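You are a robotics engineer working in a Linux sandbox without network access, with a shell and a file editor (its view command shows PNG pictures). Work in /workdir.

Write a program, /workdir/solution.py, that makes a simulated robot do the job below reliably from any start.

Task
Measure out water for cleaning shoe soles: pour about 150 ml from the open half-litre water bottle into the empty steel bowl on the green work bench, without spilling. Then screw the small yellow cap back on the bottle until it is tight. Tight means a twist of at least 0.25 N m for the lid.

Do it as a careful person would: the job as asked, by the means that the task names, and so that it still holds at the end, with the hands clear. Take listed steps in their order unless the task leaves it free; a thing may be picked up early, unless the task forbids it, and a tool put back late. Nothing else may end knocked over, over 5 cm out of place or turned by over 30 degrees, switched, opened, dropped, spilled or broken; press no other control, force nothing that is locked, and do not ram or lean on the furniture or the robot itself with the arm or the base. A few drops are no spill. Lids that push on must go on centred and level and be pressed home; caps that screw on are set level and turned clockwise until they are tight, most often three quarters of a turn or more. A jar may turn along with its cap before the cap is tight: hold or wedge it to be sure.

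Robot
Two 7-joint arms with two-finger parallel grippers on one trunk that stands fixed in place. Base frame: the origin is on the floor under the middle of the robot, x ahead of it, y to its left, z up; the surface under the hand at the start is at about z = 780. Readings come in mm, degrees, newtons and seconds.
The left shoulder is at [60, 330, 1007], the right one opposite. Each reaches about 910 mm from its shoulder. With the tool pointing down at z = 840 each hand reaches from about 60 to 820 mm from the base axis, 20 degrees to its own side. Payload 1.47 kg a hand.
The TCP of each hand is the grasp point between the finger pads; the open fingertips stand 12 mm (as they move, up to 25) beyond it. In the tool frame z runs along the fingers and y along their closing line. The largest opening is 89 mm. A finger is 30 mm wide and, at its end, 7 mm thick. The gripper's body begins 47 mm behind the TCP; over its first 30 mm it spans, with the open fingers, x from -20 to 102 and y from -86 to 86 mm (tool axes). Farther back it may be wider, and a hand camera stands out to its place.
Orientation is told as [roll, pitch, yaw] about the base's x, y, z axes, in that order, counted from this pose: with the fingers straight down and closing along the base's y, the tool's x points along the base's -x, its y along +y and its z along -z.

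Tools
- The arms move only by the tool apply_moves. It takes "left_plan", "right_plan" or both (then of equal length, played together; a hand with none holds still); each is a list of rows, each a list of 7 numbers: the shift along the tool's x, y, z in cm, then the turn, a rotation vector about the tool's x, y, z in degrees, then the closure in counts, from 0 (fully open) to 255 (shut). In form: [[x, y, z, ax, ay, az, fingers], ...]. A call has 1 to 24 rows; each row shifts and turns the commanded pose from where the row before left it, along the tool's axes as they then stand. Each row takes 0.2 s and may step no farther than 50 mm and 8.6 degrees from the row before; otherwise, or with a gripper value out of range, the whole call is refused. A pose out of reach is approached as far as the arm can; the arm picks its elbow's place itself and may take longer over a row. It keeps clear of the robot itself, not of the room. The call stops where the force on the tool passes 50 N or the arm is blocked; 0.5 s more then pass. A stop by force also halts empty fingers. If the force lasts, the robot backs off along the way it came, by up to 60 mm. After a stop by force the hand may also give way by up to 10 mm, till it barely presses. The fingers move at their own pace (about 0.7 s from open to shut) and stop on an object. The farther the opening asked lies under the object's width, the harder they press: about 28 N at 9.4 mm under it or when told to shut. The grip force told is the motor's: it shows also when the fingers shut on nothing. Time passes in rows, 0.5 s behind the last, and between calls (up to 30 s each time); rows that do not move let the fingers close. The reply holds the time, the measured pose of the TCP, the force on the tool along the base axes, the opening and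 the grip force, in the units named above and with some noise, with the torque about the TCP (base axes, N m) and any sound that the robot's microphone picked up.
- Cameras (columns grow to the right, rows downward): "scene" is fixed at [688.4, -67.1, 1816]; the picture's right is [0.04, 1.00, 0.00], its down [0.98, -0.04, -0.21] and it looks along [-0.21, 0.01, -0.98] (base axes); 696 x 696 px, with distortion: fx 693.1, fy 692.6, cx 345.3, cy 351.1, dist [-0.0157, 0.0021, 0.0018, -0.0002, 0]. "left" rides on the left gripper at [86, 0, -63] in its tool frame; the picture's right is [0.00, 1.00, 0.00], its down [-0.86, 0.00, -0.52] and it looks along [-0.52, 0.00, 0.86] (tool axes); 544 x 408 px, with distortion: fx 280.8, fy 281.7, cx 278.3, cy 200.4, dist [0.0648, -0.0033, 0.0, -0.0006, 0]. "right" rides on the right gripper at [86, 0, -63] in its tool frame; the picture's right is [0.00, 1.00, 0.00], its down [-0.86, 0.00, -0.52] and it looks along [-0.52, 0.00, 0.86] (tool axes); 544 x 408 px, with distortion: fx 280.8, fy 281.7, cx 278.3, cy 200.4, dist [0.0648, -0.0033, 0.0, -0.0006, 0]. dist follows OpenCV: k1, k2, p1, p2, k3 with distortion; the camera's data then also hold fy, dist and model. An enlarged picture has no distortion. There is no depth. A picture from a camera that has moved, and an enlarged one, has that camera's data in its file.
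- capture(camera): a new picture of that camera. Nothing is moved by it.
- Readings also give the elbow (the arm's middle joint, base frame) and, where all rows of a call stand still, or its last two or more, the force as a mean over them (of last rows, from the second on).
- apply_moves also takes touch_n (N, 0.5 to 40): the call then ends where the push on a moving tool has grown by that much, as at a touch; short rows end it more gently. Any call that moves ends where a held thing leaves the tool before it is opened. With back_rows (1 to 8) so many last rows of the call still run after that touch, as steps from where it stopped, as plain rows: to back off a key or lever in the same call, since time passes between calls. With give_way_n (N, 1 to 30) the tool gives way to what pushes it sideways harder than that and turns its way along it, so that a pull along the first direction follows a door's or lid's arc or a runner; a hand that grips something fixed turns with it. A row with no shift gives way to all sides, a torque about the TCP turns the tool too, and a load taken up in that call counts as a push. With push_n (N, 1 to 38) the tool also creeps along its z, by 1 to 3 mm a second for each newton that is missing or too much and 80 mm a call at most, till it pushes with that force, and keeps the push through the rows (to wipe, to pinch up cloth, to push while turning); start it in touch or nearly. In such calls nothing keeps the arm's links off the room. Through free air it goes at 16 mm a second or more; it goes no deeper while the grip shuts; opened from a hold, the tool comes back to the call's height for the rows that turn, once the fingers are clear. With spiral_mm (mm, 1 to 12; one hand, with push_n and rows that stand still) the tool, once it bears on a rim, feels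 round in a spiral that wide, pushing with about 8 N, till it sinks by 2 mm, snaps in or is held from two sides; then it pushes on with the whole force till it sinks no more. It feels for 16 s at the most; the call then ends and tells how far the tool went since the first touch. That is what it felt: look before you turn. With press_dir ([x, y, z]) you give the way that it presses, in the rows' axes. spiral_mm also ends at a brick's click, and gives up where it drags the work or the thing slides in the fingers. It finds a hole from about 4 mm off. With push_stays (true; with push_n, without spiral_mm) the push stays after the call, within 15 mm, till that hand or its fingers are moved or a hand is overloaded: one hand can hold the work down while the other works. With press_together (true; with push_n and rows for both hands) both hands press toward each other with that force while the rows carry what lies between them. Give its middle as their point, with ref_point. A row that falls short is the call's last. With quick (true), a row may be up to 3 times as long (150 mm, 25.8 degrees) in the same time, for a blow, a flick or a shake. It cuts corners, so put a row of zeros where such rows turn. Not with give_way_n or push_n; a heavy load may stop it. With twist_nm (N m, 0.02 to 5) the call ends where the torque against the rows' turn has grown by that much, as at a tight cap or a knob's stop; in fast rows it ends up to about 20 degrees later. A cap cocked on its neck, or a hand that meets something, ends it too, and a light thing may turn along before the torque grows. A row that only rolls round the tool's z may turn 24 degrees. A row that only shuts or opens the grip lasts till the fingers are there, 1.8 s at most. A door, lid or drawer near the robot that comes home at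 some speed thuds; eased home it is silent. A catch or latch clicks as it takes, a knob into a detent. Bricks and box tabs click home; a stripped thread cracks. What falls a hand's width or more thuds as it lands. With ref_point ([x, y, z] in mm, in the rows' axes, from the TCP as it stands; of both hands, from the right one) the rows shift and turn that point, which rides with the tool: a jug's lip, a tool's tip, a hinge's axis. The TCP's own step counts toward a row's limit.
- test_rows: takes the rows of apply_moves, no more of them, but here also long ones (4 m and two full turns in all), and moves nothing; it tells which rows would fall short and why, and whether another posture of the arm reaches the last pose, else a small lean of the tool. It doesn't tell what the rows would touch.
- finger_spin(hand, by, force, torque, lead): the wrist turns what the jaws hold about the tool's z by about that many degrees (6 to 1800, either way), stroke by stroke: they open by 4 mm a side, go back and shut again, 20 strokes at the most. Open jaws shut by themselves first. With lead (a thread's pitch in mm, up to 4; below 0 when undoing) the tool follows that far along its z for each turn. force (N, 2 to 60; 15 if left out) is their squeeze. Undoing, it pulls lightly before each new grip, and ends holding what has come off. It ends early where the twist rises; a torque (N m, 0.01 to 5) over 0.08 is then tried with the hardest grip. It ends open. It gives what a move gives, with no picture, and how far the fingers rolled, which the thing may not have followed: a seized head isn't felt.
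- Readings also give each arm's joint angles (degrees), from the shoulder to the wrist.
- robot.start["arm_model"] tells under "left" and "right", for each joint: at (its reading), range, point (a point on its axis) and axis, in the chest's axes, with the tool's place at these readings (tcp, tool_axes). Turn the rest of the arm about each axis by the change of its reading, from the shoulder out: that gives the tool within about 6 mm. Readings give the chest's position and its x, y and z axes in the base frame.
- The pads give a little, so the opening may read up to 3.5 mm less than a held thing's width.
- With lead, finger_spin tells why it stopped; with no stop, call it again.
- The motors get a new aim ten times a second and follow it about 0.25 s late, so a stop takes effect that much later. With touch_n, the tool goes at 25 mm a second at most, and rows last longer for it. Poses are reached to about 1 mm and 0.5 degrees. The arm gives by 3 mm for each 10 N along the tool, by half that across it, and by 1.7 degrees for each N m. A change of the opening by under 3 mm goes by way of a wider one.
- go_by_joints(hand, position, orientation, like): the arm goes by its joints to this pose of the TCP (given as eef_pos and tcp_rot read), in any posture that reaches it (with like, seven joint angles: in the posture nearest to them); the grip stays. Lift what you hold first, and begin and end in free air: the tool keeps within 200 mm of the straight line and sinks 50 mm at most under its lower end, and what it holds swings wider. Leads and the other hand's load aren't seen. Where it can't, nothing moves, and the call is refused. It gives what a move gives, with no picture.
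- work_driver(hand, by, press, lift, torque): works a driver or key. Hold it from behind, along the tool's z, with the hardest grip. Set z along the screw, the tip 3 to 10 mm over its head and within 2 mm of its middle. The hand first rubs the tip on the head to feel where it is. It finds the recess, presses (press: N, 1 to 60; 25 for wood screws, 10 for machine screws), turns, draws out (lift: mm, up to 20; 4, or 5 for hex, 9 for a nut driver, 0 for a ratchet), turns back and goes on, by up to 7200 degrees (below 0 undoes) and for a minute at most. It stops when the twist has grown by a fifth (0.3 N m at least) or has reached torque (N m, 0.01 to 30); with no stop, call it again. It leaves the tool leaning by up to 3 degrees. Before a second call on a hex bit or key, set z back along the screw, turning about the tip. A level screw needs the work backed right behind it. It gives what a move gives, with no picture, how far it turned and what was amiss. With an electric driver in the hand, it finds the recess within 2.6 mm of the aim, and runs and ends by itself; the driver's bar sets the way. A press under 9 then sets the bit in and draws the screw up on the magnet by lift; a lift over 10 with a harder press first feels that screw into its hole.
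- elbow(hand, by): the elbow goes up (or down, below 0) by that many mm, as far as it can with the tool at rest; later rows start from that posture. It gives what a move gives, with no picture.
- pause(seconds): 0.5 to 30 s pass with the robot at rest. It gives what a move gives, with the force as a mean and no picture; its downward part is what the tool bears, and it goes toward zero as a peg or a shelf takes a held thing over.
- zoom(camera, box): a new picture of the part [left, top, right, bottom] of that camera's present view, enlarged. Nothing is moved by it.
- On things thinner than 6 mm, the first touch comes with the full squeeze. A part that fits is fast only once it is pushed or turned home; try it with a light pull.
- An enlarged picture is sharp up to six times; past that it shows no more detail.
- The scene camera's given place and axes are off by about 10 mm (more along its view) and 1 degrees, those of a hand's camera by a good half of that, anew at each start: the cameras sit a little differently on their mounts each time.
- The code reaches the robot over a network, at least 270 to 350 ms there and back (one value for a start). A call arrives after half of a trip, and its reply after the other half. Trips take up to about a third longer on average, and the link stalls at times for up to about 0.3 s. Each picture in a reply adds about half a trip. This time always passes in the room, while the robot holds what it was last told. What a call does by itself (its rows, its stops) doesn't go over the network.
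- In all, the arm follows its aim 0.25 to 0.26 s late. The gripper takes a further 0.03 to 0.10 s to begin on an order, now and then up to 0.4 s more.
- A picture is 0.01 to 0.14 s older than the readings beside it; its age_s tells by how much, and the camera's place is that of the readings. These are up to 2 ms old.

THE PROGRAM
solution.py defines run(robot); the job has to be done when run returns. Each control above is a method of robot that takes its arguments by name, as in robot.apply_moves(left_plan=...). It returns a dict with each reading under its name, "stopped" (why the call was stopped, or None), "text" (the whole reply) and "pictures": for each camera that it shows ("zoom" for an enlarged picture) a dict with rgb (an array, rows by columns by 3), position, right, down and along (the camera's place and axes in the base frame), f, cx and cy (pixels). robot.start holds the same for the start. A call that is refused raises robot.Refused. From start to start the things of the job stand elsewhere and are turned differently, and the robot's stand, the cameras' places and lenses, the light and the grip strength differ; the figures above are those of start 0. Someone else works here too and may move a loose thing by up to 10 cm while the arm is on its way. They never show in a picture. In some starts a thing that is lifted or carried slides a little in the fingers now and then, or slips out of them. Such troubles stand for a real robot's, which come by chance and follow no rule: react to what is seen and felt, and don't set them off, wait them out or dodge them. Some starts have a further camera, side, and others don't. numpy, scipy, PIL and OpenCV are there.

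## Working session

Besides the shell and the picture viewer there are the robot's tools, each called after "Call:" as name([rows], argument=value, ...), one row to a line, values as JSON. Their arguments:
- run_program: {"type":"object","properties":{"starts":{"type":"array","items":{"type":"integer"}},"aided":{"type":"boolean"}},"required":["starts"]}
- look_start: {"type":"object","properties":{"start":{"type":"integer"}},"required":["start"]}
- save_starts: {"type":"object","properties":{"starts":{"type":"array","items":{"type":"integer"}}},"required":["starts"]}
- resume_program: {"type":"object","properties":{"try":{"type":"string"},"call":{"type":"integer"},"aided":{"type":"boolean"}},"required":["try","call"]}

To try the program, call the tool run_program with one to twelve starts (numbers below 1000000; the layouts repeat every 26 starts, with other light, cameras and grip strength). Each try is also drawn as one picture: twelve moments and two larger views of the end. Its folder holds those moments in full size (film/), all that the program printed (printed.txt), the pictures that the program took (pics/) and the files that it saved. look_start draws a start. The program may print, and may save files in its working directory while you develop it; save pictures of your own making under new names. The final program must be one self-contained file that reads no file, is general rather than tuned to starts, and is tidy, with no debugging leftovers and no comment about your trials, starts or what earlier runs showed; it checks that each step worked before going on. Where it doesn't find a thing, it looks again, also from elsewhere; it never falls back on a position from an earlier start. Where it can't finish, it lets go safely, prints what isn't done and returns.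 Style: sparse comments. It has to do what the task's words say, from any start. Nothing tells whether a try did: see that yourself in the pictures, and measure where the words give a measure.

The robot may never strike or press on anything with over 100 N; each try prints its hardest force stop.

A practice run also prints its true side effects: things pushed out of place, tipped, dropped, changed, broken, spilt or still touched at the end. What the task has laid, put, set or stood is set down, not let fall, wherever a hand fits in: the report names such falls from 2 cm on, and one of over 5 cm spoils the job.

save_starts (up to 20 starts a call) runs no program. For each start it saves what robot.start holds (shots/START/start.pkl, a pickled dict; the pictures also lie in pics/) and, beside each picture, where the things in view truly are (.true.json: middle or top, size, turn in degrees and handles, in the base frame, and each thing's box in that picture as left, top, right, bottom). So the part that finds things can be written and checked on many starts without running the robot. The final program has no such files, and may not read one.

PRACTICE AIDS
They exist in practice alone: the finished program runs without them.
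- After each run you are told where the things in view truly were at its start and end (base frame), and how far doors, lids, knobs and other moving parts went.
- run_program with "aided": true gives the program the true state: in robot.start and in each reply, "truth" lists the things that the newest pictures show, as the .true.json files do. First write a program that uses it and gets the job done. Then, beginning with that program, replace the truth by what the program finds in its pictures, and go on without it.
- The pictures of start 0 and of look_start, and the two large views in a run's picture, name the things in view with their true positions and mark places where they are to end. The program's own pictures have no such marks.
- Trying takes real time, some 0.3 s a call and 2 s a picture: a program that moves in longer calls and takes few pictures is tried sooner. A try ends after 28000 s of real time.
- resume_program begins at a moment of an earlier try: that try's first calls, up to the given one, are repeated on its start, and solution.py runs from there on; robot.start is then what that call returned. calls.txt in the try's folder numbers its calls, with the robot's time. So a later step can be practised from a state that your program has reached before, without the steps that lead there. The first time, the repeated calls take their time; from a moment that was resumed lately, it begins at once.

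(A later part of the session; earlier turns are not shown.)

View /workdir/view/m0.jpg

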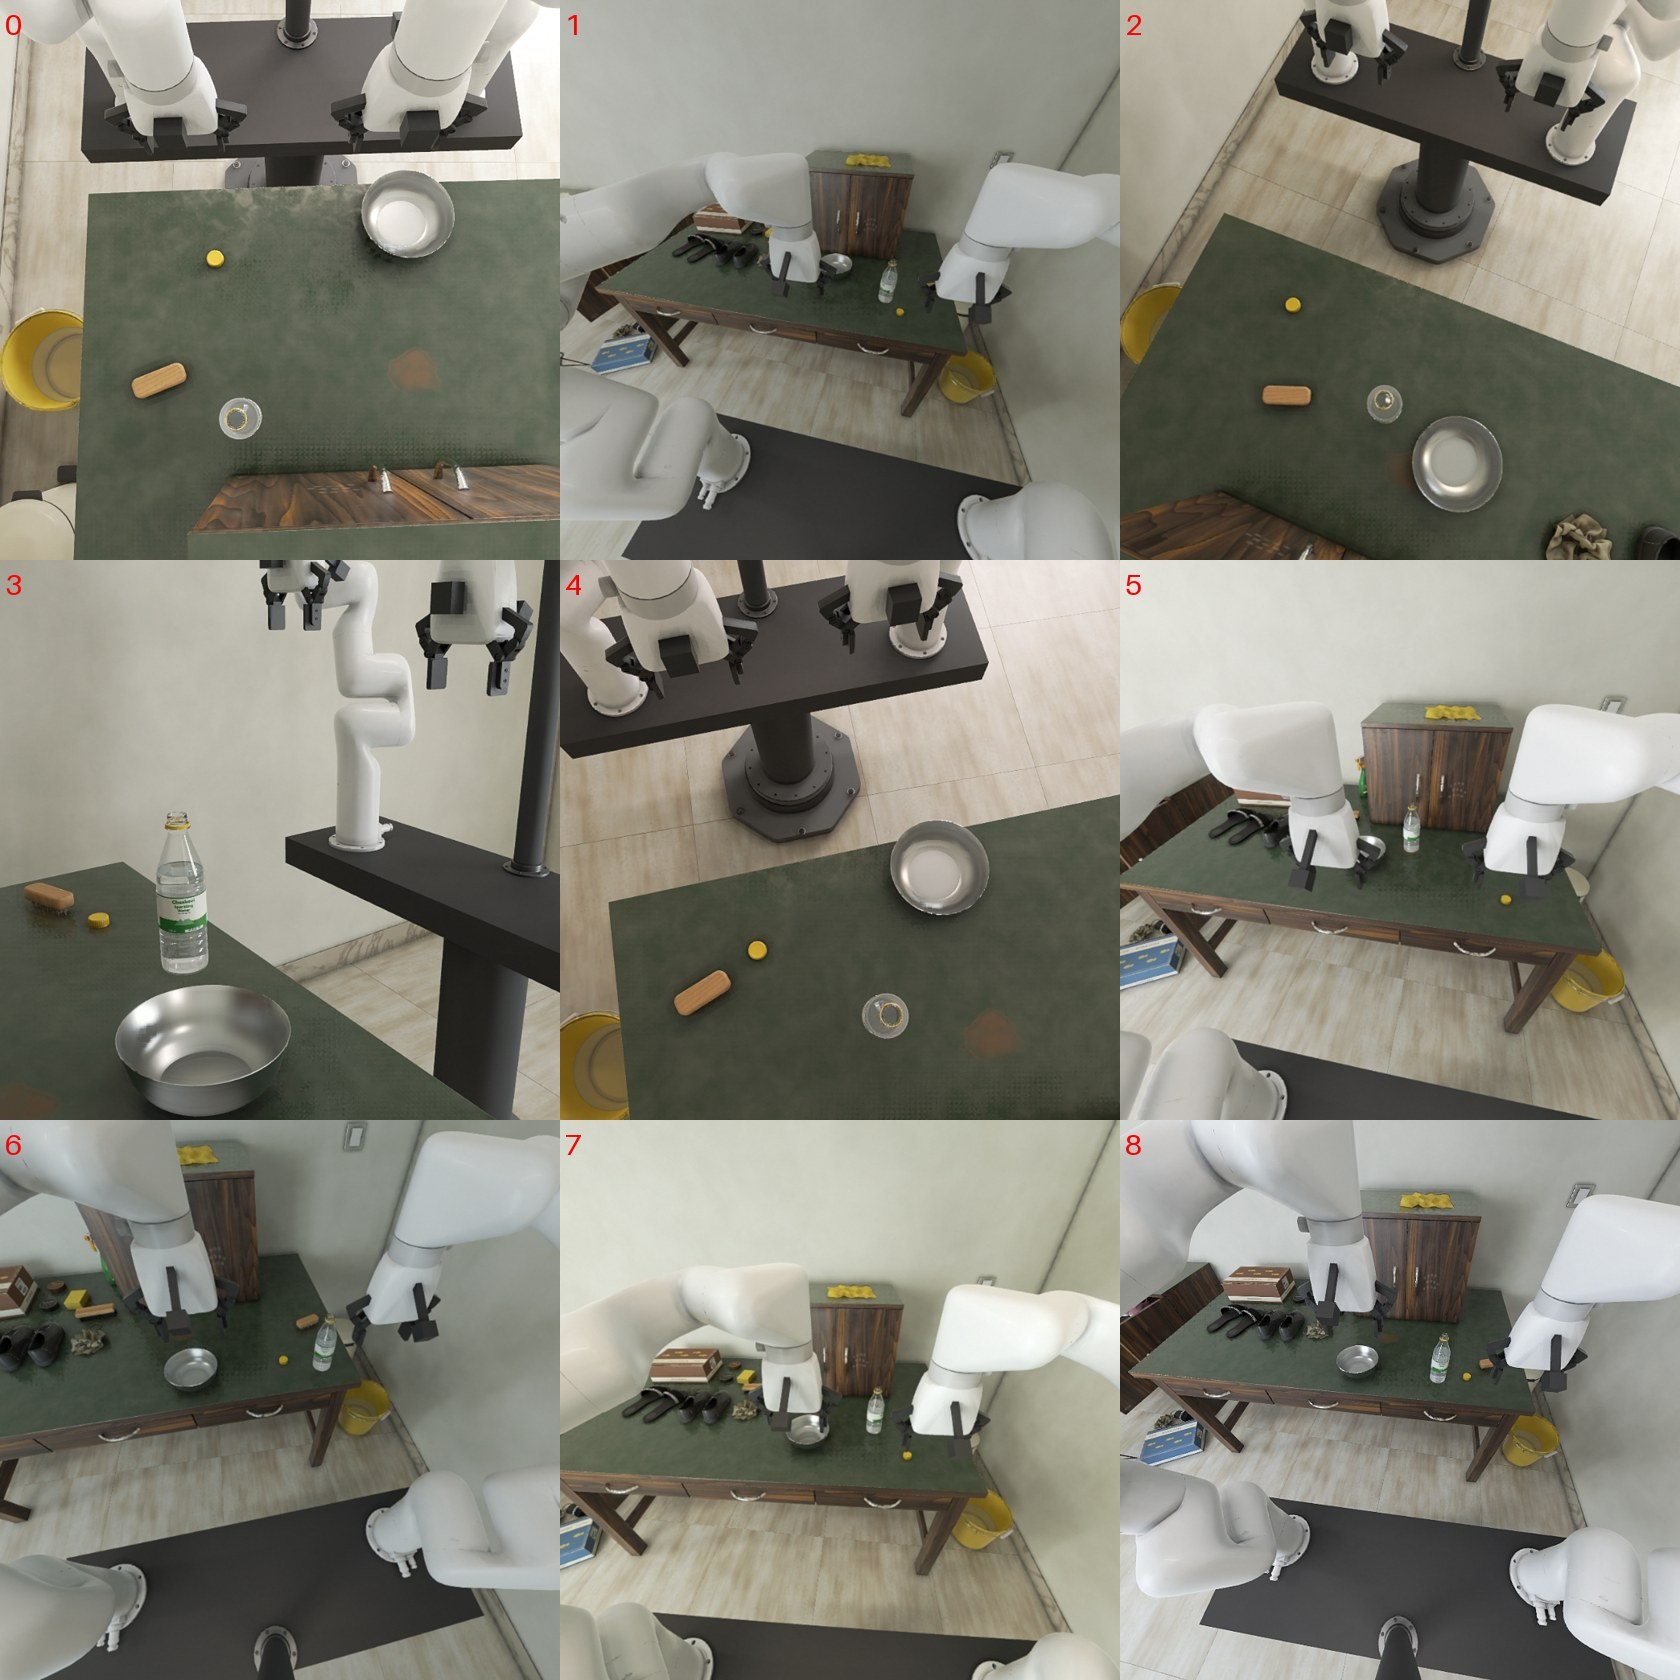

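View /workdir/view/m1.jpg

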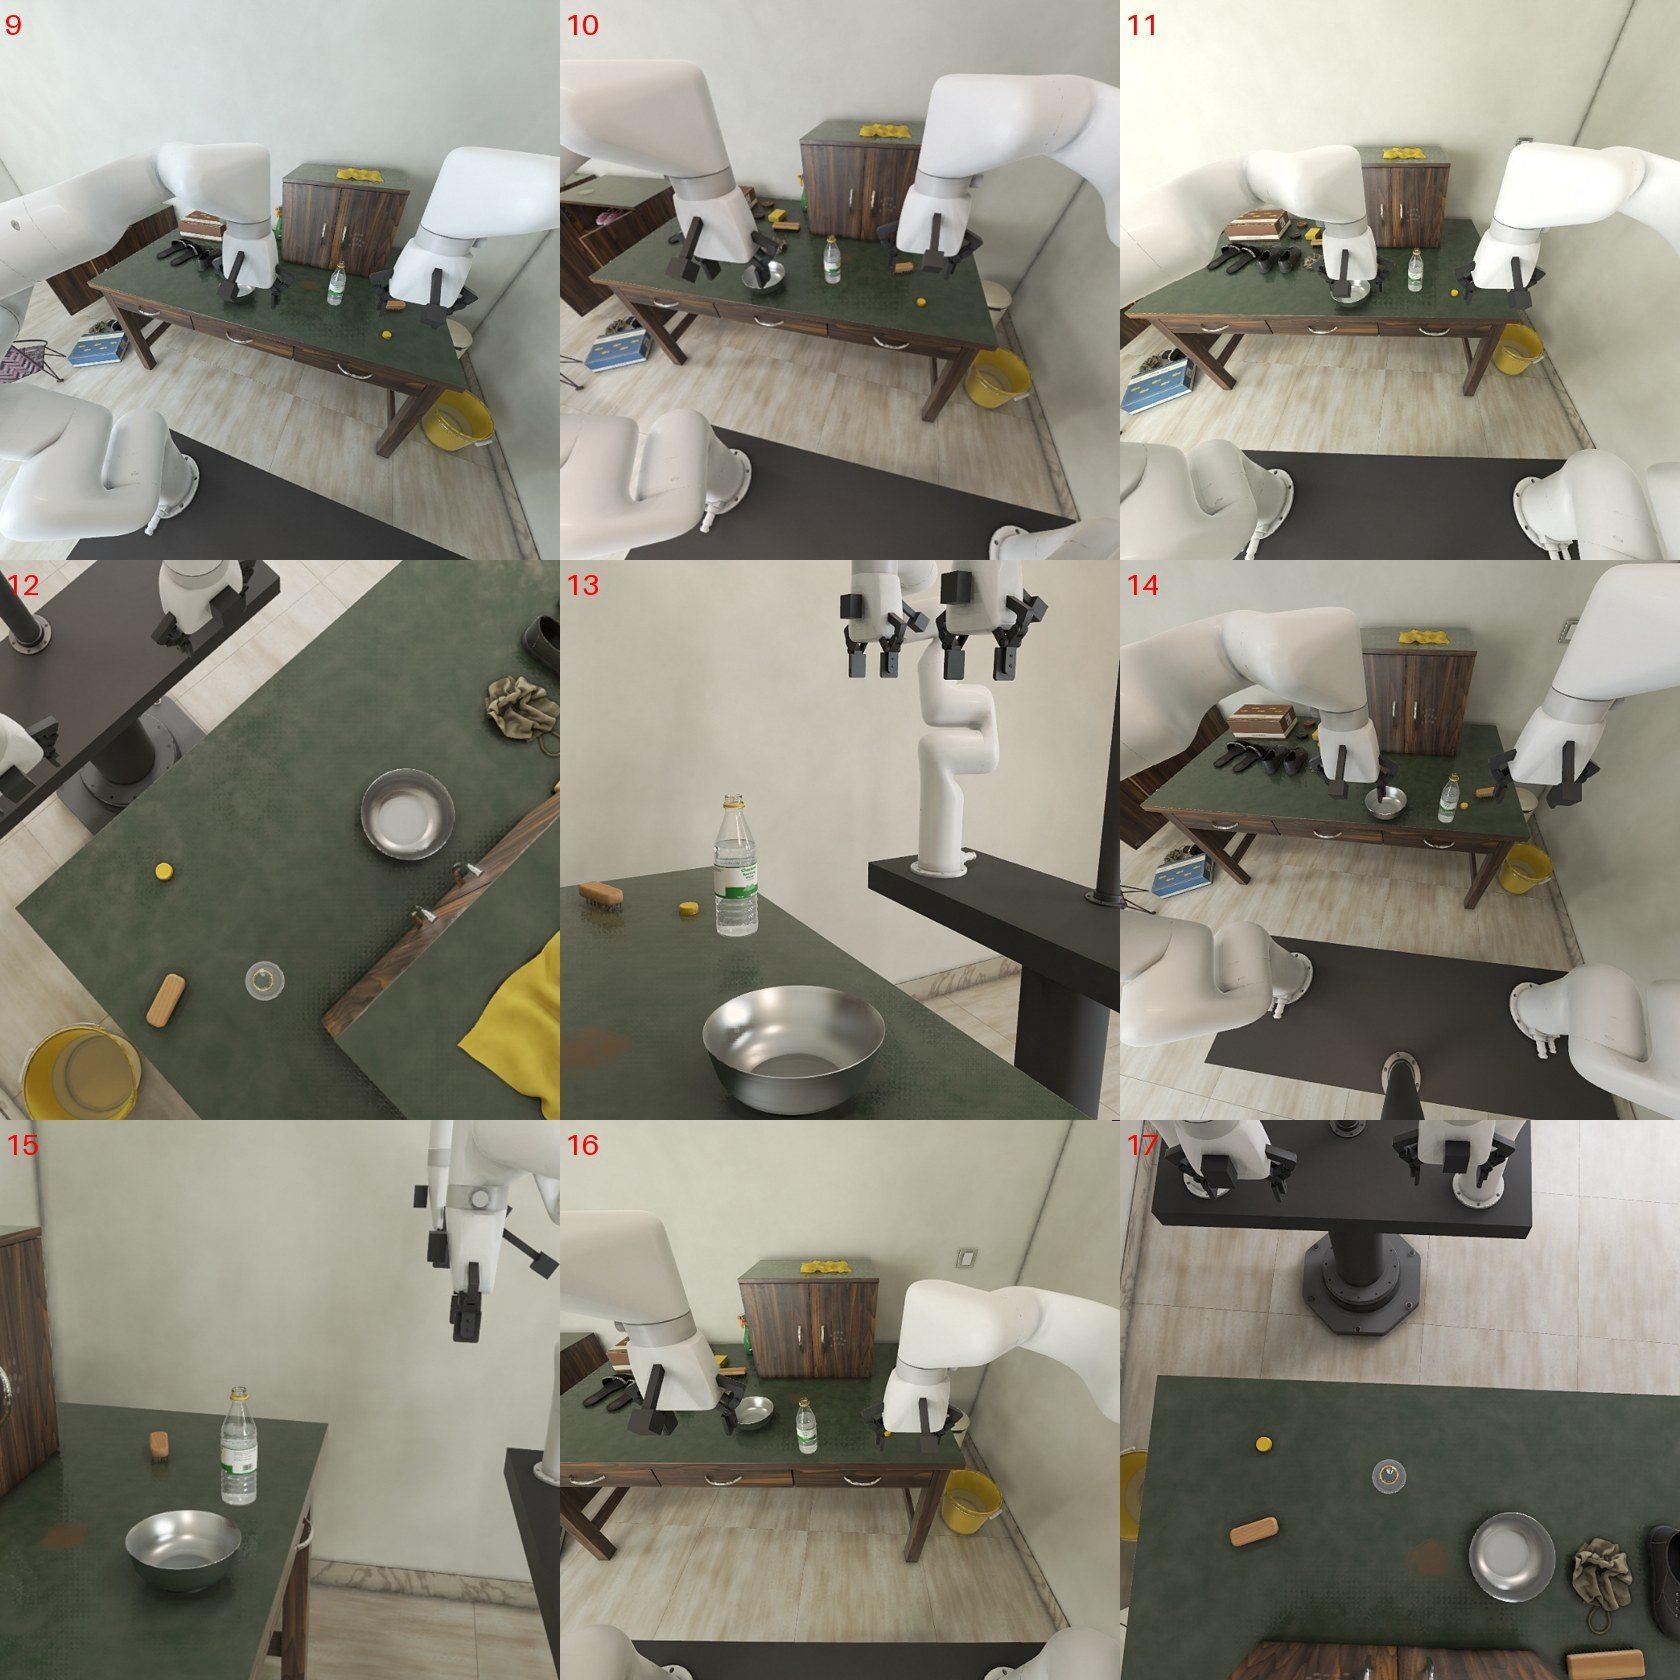

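View /workdir/view/m2.jpg

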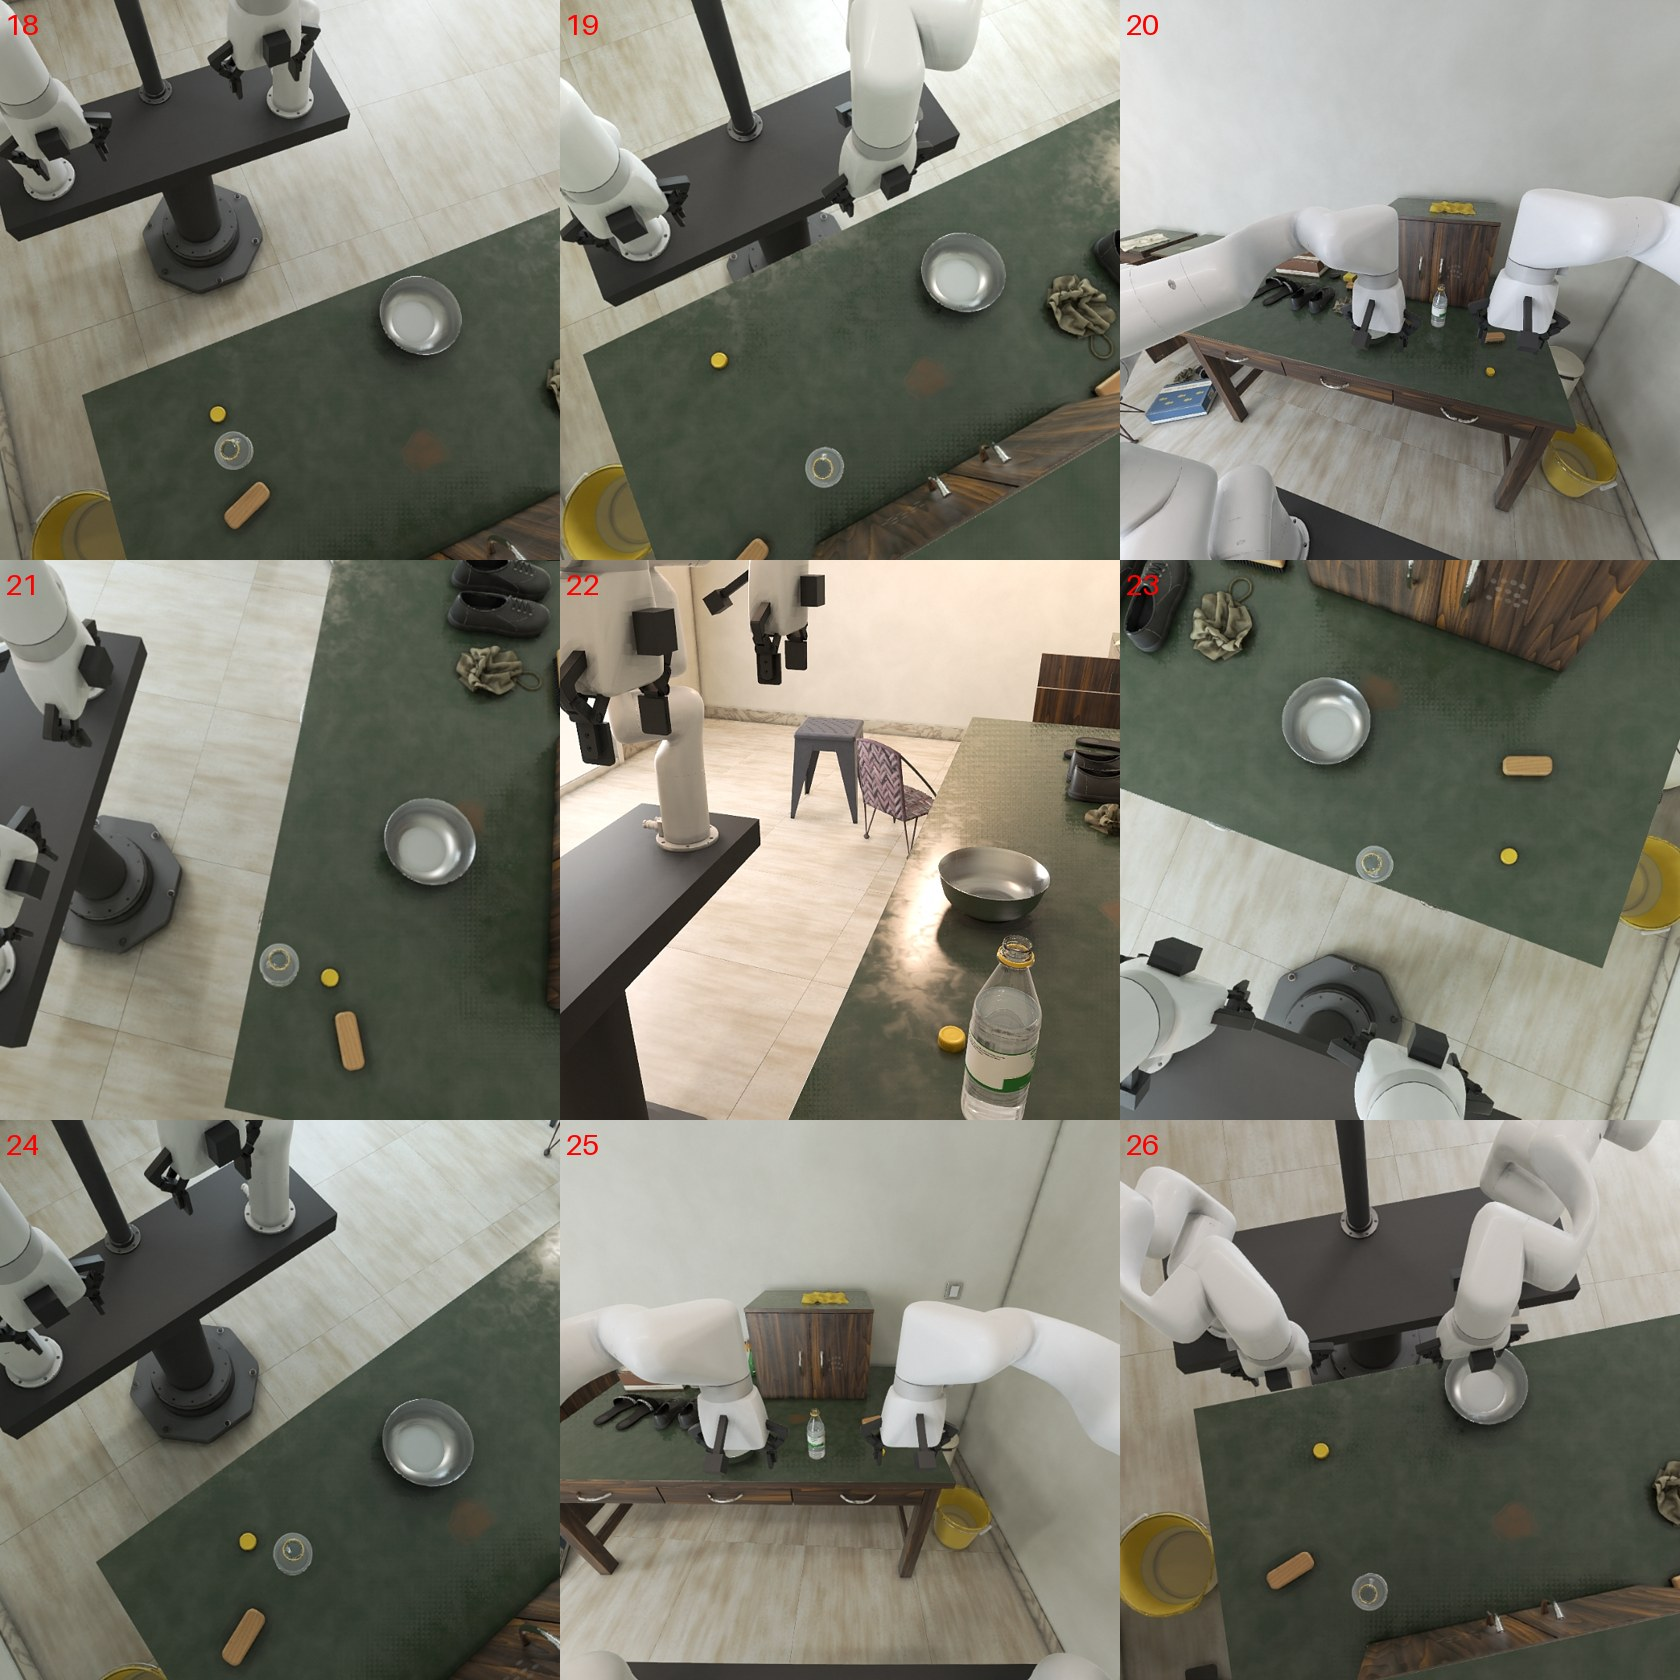

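```bash
cd /workdir; cat > solution.py <<'E'
import numpy as np, os, time
def show(tag, r):
    print('==',tag, {k:(list(v) if k=='pictures' else v) for k,v in r.items() if k not in ('arm_model','text')})
    print(r['text'][-400:])
def run(robot):
    print(os.getcwd(), [m for m in dir(robot) if not m.startswith('_')])
    print(robot.start.get('truth'))
    t=time.time()
    r=robot.apply_moves(left_plan=[[0,0,0,0,0,0,0]]*3); show('still',r); print(time.time()-t); t=time.time()
    r=robot.apply_moves(right_plan=[[0,0,1,0,0,0,0]]*3); show('move',r); print(time.time()-t); t=time.time()
    r=robot.capture(camera='right'); show('cap',r); print(time.time()-t); t=time.time()
    r=robot.test_rows(right_plan=[[-80,0,1,0,0,0,0]]); show('test',r); print(time.time()-t); t=time.time()
    r=robot.zoom(camera='right',box=[240,110,320,190]); show('zoom',r); print({k:(v if k!='rgb' else v.shape) for k,v in r['pictures']['zoom'].items()}); print(time.time()-t); t=time.time()
    for s in (0.5,1,2,5,10):
        F=[]
        for i in range(8):
            r=robot.pause(seconds=s); F.append(r['left_wrist_force']+r['left_wrist_torque']+r['right_wrist_force'])
        F=np.array(F); print(s,F.mean(0).round(3),F.std(0).round(3), time.time()-t); t=time.time()
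    show('pause',r)
E
```

```text
(no output)
```

Call:
run_program(starts=[0], aided=true)

```text
start 0: the program ran to its end; ended at 189 s after 45 calls; force stops 0; side effects: none; picture: runs/003_start0/film.png
truly, at the start (base frame, mm): water bottle middle [715.0, -131.0, 886.0], turned 179.0 degrees; steel water bowl middle [362.0, 180.0, 813.0], turned 24.0 degrees; lid middle [420.0, -180.0, 786.0], turned -90.0 degrees
truly, at the end (base frame, mm): water bottle middle [715.0, -131.0, 886.0], turned 179.0 degrees; steel water bowl middle [362.0, 180.0, 813.0], turned 24.0 degrees; lid middle [420.0, -180.0, 786.0], turned -90.0 degrees; sole brush middle [646.0, -280.0, 797.0], turned -70.0 degrees
   0.112 -0.362] [0.522 0.4   0.543 0.021 0.021 0.022 0.235 0.491 0.255] 5.384598970413208
1 [ 0.212  0.175  0.125 -0.015 -0.003 -0.003 -0.088 -0.225 -0.1  ] [0.242 0.393 0.494 0.017 0.016 0.015 0.314 0.809 0.332] 7.238112211227417
2 [ 0.05   0.137 -0.075  0.005  0.02   0.008  0.062  0.288  0.375] [0.339 0.574 0.692 0.016 0.017 0.016 0.206 0.651 0.409] 10.301355123519897
5 [-0.175  0.012 -0.088 -0.001  0.004 -0.005 -0.038 -0.213  0.175] [0.589 0.232 0.657 0.014 0.022 0.018 0.585 0.499 0.668] 21.262630462646484
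10 [-0.088 -0.212  0.112 -0.002 -0.002  0.009 -0.037  0.    -0.15 ] [0.595 0.379 0.431 0.016 0.013 0.009 0.517 0.453 0.527] 37.88855576515198
== pause {'stopped': None, 'time_s': 188.8, 'left_eef_pos': [382.1, 86.4, 1187.8], 'left_tcp_rot': [0.0, 0.0, 0.0], 'left_wrist_force': [0.2, -1.0, -0.1], 'left_mean force': [0.04, 0.03, -0.07], 'left_wrist_torque': [0.0, 0.02, -0.01], 'left_opening': 88.7, 'left_finger_force': 0.0, 'left_joint angles': [35.5, -9.9, 1.4, 90.9, 0.2, 98.9, -143.1], 'left_elbow': [59.0, 328.2, 1305.0], 'right_eef_pos': [346.9, -181.4, 1098.6], 'right_tcp_rot': [0.0, 0.0, 0.0], 'right_wrist_force': [0.7, -0.7, 0.1], 'right_mean force': [0.0, 0.04, 0.01], 'right_wrist_torque': [0.03, 0.0, 0.01], 'right_opening': 88.7, 'right_finger_force': 0.2, 'right_joint angles': [67.8, -35.1, -27.9, 122.3, -15.6, 89.6, -135.5], 'right_elbow': [32.0, -460.3, 1274.4], 'chest position': [0.1, -0.1, 1006.9], 'chest axes': [[1.0, 0.0, 0.0], [0.0, 1.0, 0.0], [0.0, 0.0, 1.0]], 'truth': [{'name': 'water bottle', 'centre': [715.0, -131.0, 886.0], 'size': [64.0, 64.0, 213.0], 'yaw': 179.0, 'tilt': 0, 'foot_top_z': [780.0, 993.0]}, {'name': 'steel water bowl', 'centre': [362.0, 180.0, 813.0], 'size': [170.0, 166.0, 66.0], 'yaw': 24.0, 'tilt': 0, 'foot_top_z': [780.0, 846.0]}, {'name': 'lid', 'centre': [420.0, -180.0, 786.0], 'size': [32.0, 32.0, 13.0], 'yaw': -90.0, 'tilt': 0, 'foot_top_z': [780.0, 793.0]}, {'name': 'sole brush', 'centre': [646.0, -280.0, 797.0], 'size': [95.0, 36.0, 34.0], 'yaw': -70.0, 'tilt': 0, 'foot_top_z': [780.0, 814.0]}], 'pictures': []}
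4, 1098.6]
right_tcp_rot: [0.0, 0.0, 0.0]
right_wrist_force: [0.7, -0.7, 0.1]
right_mean force: [0.0, 0.04, 0.01]
right_wrist_torque: [0.03, 0.0, 0.01]
right_opening: 88.7
right_finger_force: 0.2
right_joint angles: [67.8, -35.1, -27.9, 122.3, -15.6, 89.6, -135.5]
right_elbow: [32.0, -460.3, 1274.4]
chest position: [0.1, -0.1, 1006.9]
chest axes: [[1.0, 0.0, 0.0], [0.0, 1.0, 0.0], [0.0, 0.0, 1.0]]
```

```bash
cd /workdir; ls -R runs | head -40; cut -c1-330 runs/003_start0/printed.txt | grep -v '^right_\|^chest\|^left_' | head -40; head -8 runs/003_start0/calls.txt | cut -c1-200
```

```text
runs:
003_start0

runs/003_start0:
calls.txt
film
film.png
pics
printed.txt
solution.py

runs/003_start0/film:
00_0s.png
01_12s.png
02_29s.png
03_43s.png
04_54s.png
05_72s.png
06_84s.png
07_102s.png
08_123s.png
09_145s.png
10_178s.png
11_189s.png

runs/003_start0/pics:
000_left.json
000_left.png
000_right.json
000_right.png
000_scene.json
000_scene.png
003_right.json
003_right.png
005_zoom.json
005_zoom.png
/workdir/runs/003_start0 ['Refused', 'start']
[{'name': 'water bottle', 'centre': [715.0, -131.0, 886.0], 'size': [64.0, 64.0, 213.0], 'yaw': 179.0, 'tilt': 0, 'foot_top_z': [780.0, 993.0]}, {'name': 'steel water bowl', 'centre': [362.0, 180.0, 813.0], 'size': [170.0, 166.0, 66.0], 'yaw': 24.0, 'tilt': 0, 'foot_top_z': [780.0, 846.0]}, {'name': 'lid', 'centre': [420.0, -180
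== still {'stopped': None, 'time_s': 1.4, 'left_eef_pos': [382.1, 86.5, 1187.8], 'left_tcp_rot': [0.0, 0.0, 0.0], 'left_wrist_force': [0.7, -0.3, -0.2], 'left_mean force': [-0.05, 0.18, -0.02], 'left_wrist_torque': [-0.02, -0.01, 0.01], 'left_opening': 88.7, 'left_finger_force': 0.0, 'left_joint angles': [35.5, -9.9, 1.4, 90.9, 
0.3, -0.8]
left joints allow a turn about the tool's z of: [30.0, -320.0]
0.6667475700378418
== move {'stopped': None, 'time_s': 2.9, 'left_eef_pos': [382.1, 86.4, 1187.8], 'left_tcp_rot': [0.0, 0.0, 0.0], 'left_wrist_force': [-0.1, -0.3, -0.1], 'left_wrist_torque': [-0.04, 0.03, -0.01], 'left_opening': 88.7, 'left_finger_force': 0.0, 'left_joint angles': [35.5, -9.9, 1.4, 90.9, 0.2, 98.9, -143.1], 'left_elbow': [59.0, 
 0.0, -0.1]
right joints allow a turn about the tool's z of: [360.0, -100.0]
0.7007224559783936
== cap {'stopped': None, 'taken': '', 'truth': [{'name': 'water bottle', 'centre': [715.0, -131.0, 886.0], 'size': [64.0, 64.0, 213.0], 'yaw': 179.0, 'tilt': 0, 'foot_top_z': [780.0, 993.0]}, {'name': 'steel water bowl', 'centre': [362.0, 180.0, 813.0], 'size': [170.0, 166.0, 66.0], 'yaw': 24.0, 'tilt': 0, 'foot_top_z': [780.0, 
taken
0.7388496398925781
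== test {'stopped': None, 'right hand would fall short': 'row 1 (row 1: the arm is stretched; short by 474.0 mm and 0.0 degrees; no clear posture reaches the last pose from here)', 'truth': [{'name': 'water bottle', 'centre': [715.0, -131.0, 886.0], 'size': [64.0, 64.0, 213.0], 'yaw': 179.0, 'tilt': 0, 'foot_top_z': [780.0, 993.
right hand would fall short: row 1 (row 1: the arm is stretched; short by 474.0 mm and 0.0 degrees; no clear posture reaches the last pose from here)
0.5134403705596924
== zoom {'stopped': None, '5.17 times; it has an f, cx and cy of its own': '', 'truth': [{'name': 'water bottle', 'centre': [715.0, -131.0, 886.0], 'size': [64.0, 64.0, 213.0], 'yaw': 179.0, 'tilt': 0, 'foot_top_z': [780.0, 993.0]}, {'name': 'steel water bowl', 'centre': [362.0, 180.0, 813.0], 'size': [170.0, 166.0, 66.0], 'yaw'
5.17 times; it has an f, cx and cy of its own
{'position': array([ 261.3, -182.4, 1161.7]), 'right': array([ 9.0e-04,  1.0e+00, -1.1e-03]), 'down': array([ 8.56e-01, -2.00e-04,  5.17e-01]), 'along': array([ 0.517 , -0.0015, -0.856 ]), 'f': 1452.5, 'cx': 263.2, 'cy': 463.1, 'age_s': 0.047, 'rgb': (410, 544, 3)}
0.6105170249938965
0.5 [-0.063 -0.05  -0.175  0.006  0.004 -0.004 -0.     0.112 -0.362] [0.522 0.4   0.543 0.021 0.021 0.022 0.235 0.491 0.255] 5.384598970413208
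1 [ 0.212  0.175  0.125 -0.015 -0.003 -0.003 -0.088 -0.225 -0.1  ] [0.242 0.393 0.494 0.017 0.016 0.015 0.314 0.809 0.332] 7.238112211227417
2 [ 0.05   0.137 -0.075  0.005  0.02   0.008  0.062  0.288  0.375] [0.339 0.574 0.692 0.016 0.017 0.016 0.206 0.651 0.409] 10.301355123519897
5 [-0.175  0.012 -0.088 -0.001  0.004 -0.005 -0.038 -0.213  0.175] [0.589 0.232 0.657 0.014 0.022 0.018 0.585 0.499 0.668] 21.262630462646484
10 [-0.088 -0.212  0.112 -0.002 -0.002  0.009 -0.037  0.    -0.15 ] [0.595 0.379 0.431 0.016 0.013 0.009 0.517 0.453 0.527] 37.88855576515198
== pause {'stopped': None, 'time_s': 188.8, 'left_eef_pos': [382.1, 86.4, 1187.8], 'left_tcp_rot': [0.0, 0.0, 0.0], 'left_wrist_force': [0.2, -1.0, -0.1], 'left_mean force': [0.04, 0.03, -0.07], 'left_wrist_torque': [0.0, 0.02, -0.01], 'left_opening': 88.7, 'left_finger_force': 0.0, 'left_joint angles': [35.5, -9.9, 1.4, 90.9, 0
4, 1098.6]
1 1.4 s apply_moves
2 2.9 s apply_moves
3 3.3 s capture
4 3.8 s test_rows
5 4.4 s zoom
6 6.0 s pause
7 7.4 s pause
8 8.8 s pause
```

```bash
cd /workdir; cat > /tmp/mont.py <<'E'
from PIL import Image, ImageDraw
ids=[1,5,6,9,10,12,17,18,21,23,24,20]
M=Image.new('RGB',(4*435,6*326))
for j,i in enumerate(ids):
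    for c,cam in enumerate(['right','left']):
        im=Image.open(f'shots/{i}/pics/000_{cam}.png').convert('RGB').resize((435,326))
        ImageDraw.Draw(im).text((5,5),str(i)+cam,fill='red',font_size=24)
        M.paste(im,(((j%2)*2+c)*435,(j//2)*326))
M.save('view/h.jpg',quality=88)
E
python3 /tmp/mont.py
```

```text
(no output)
```

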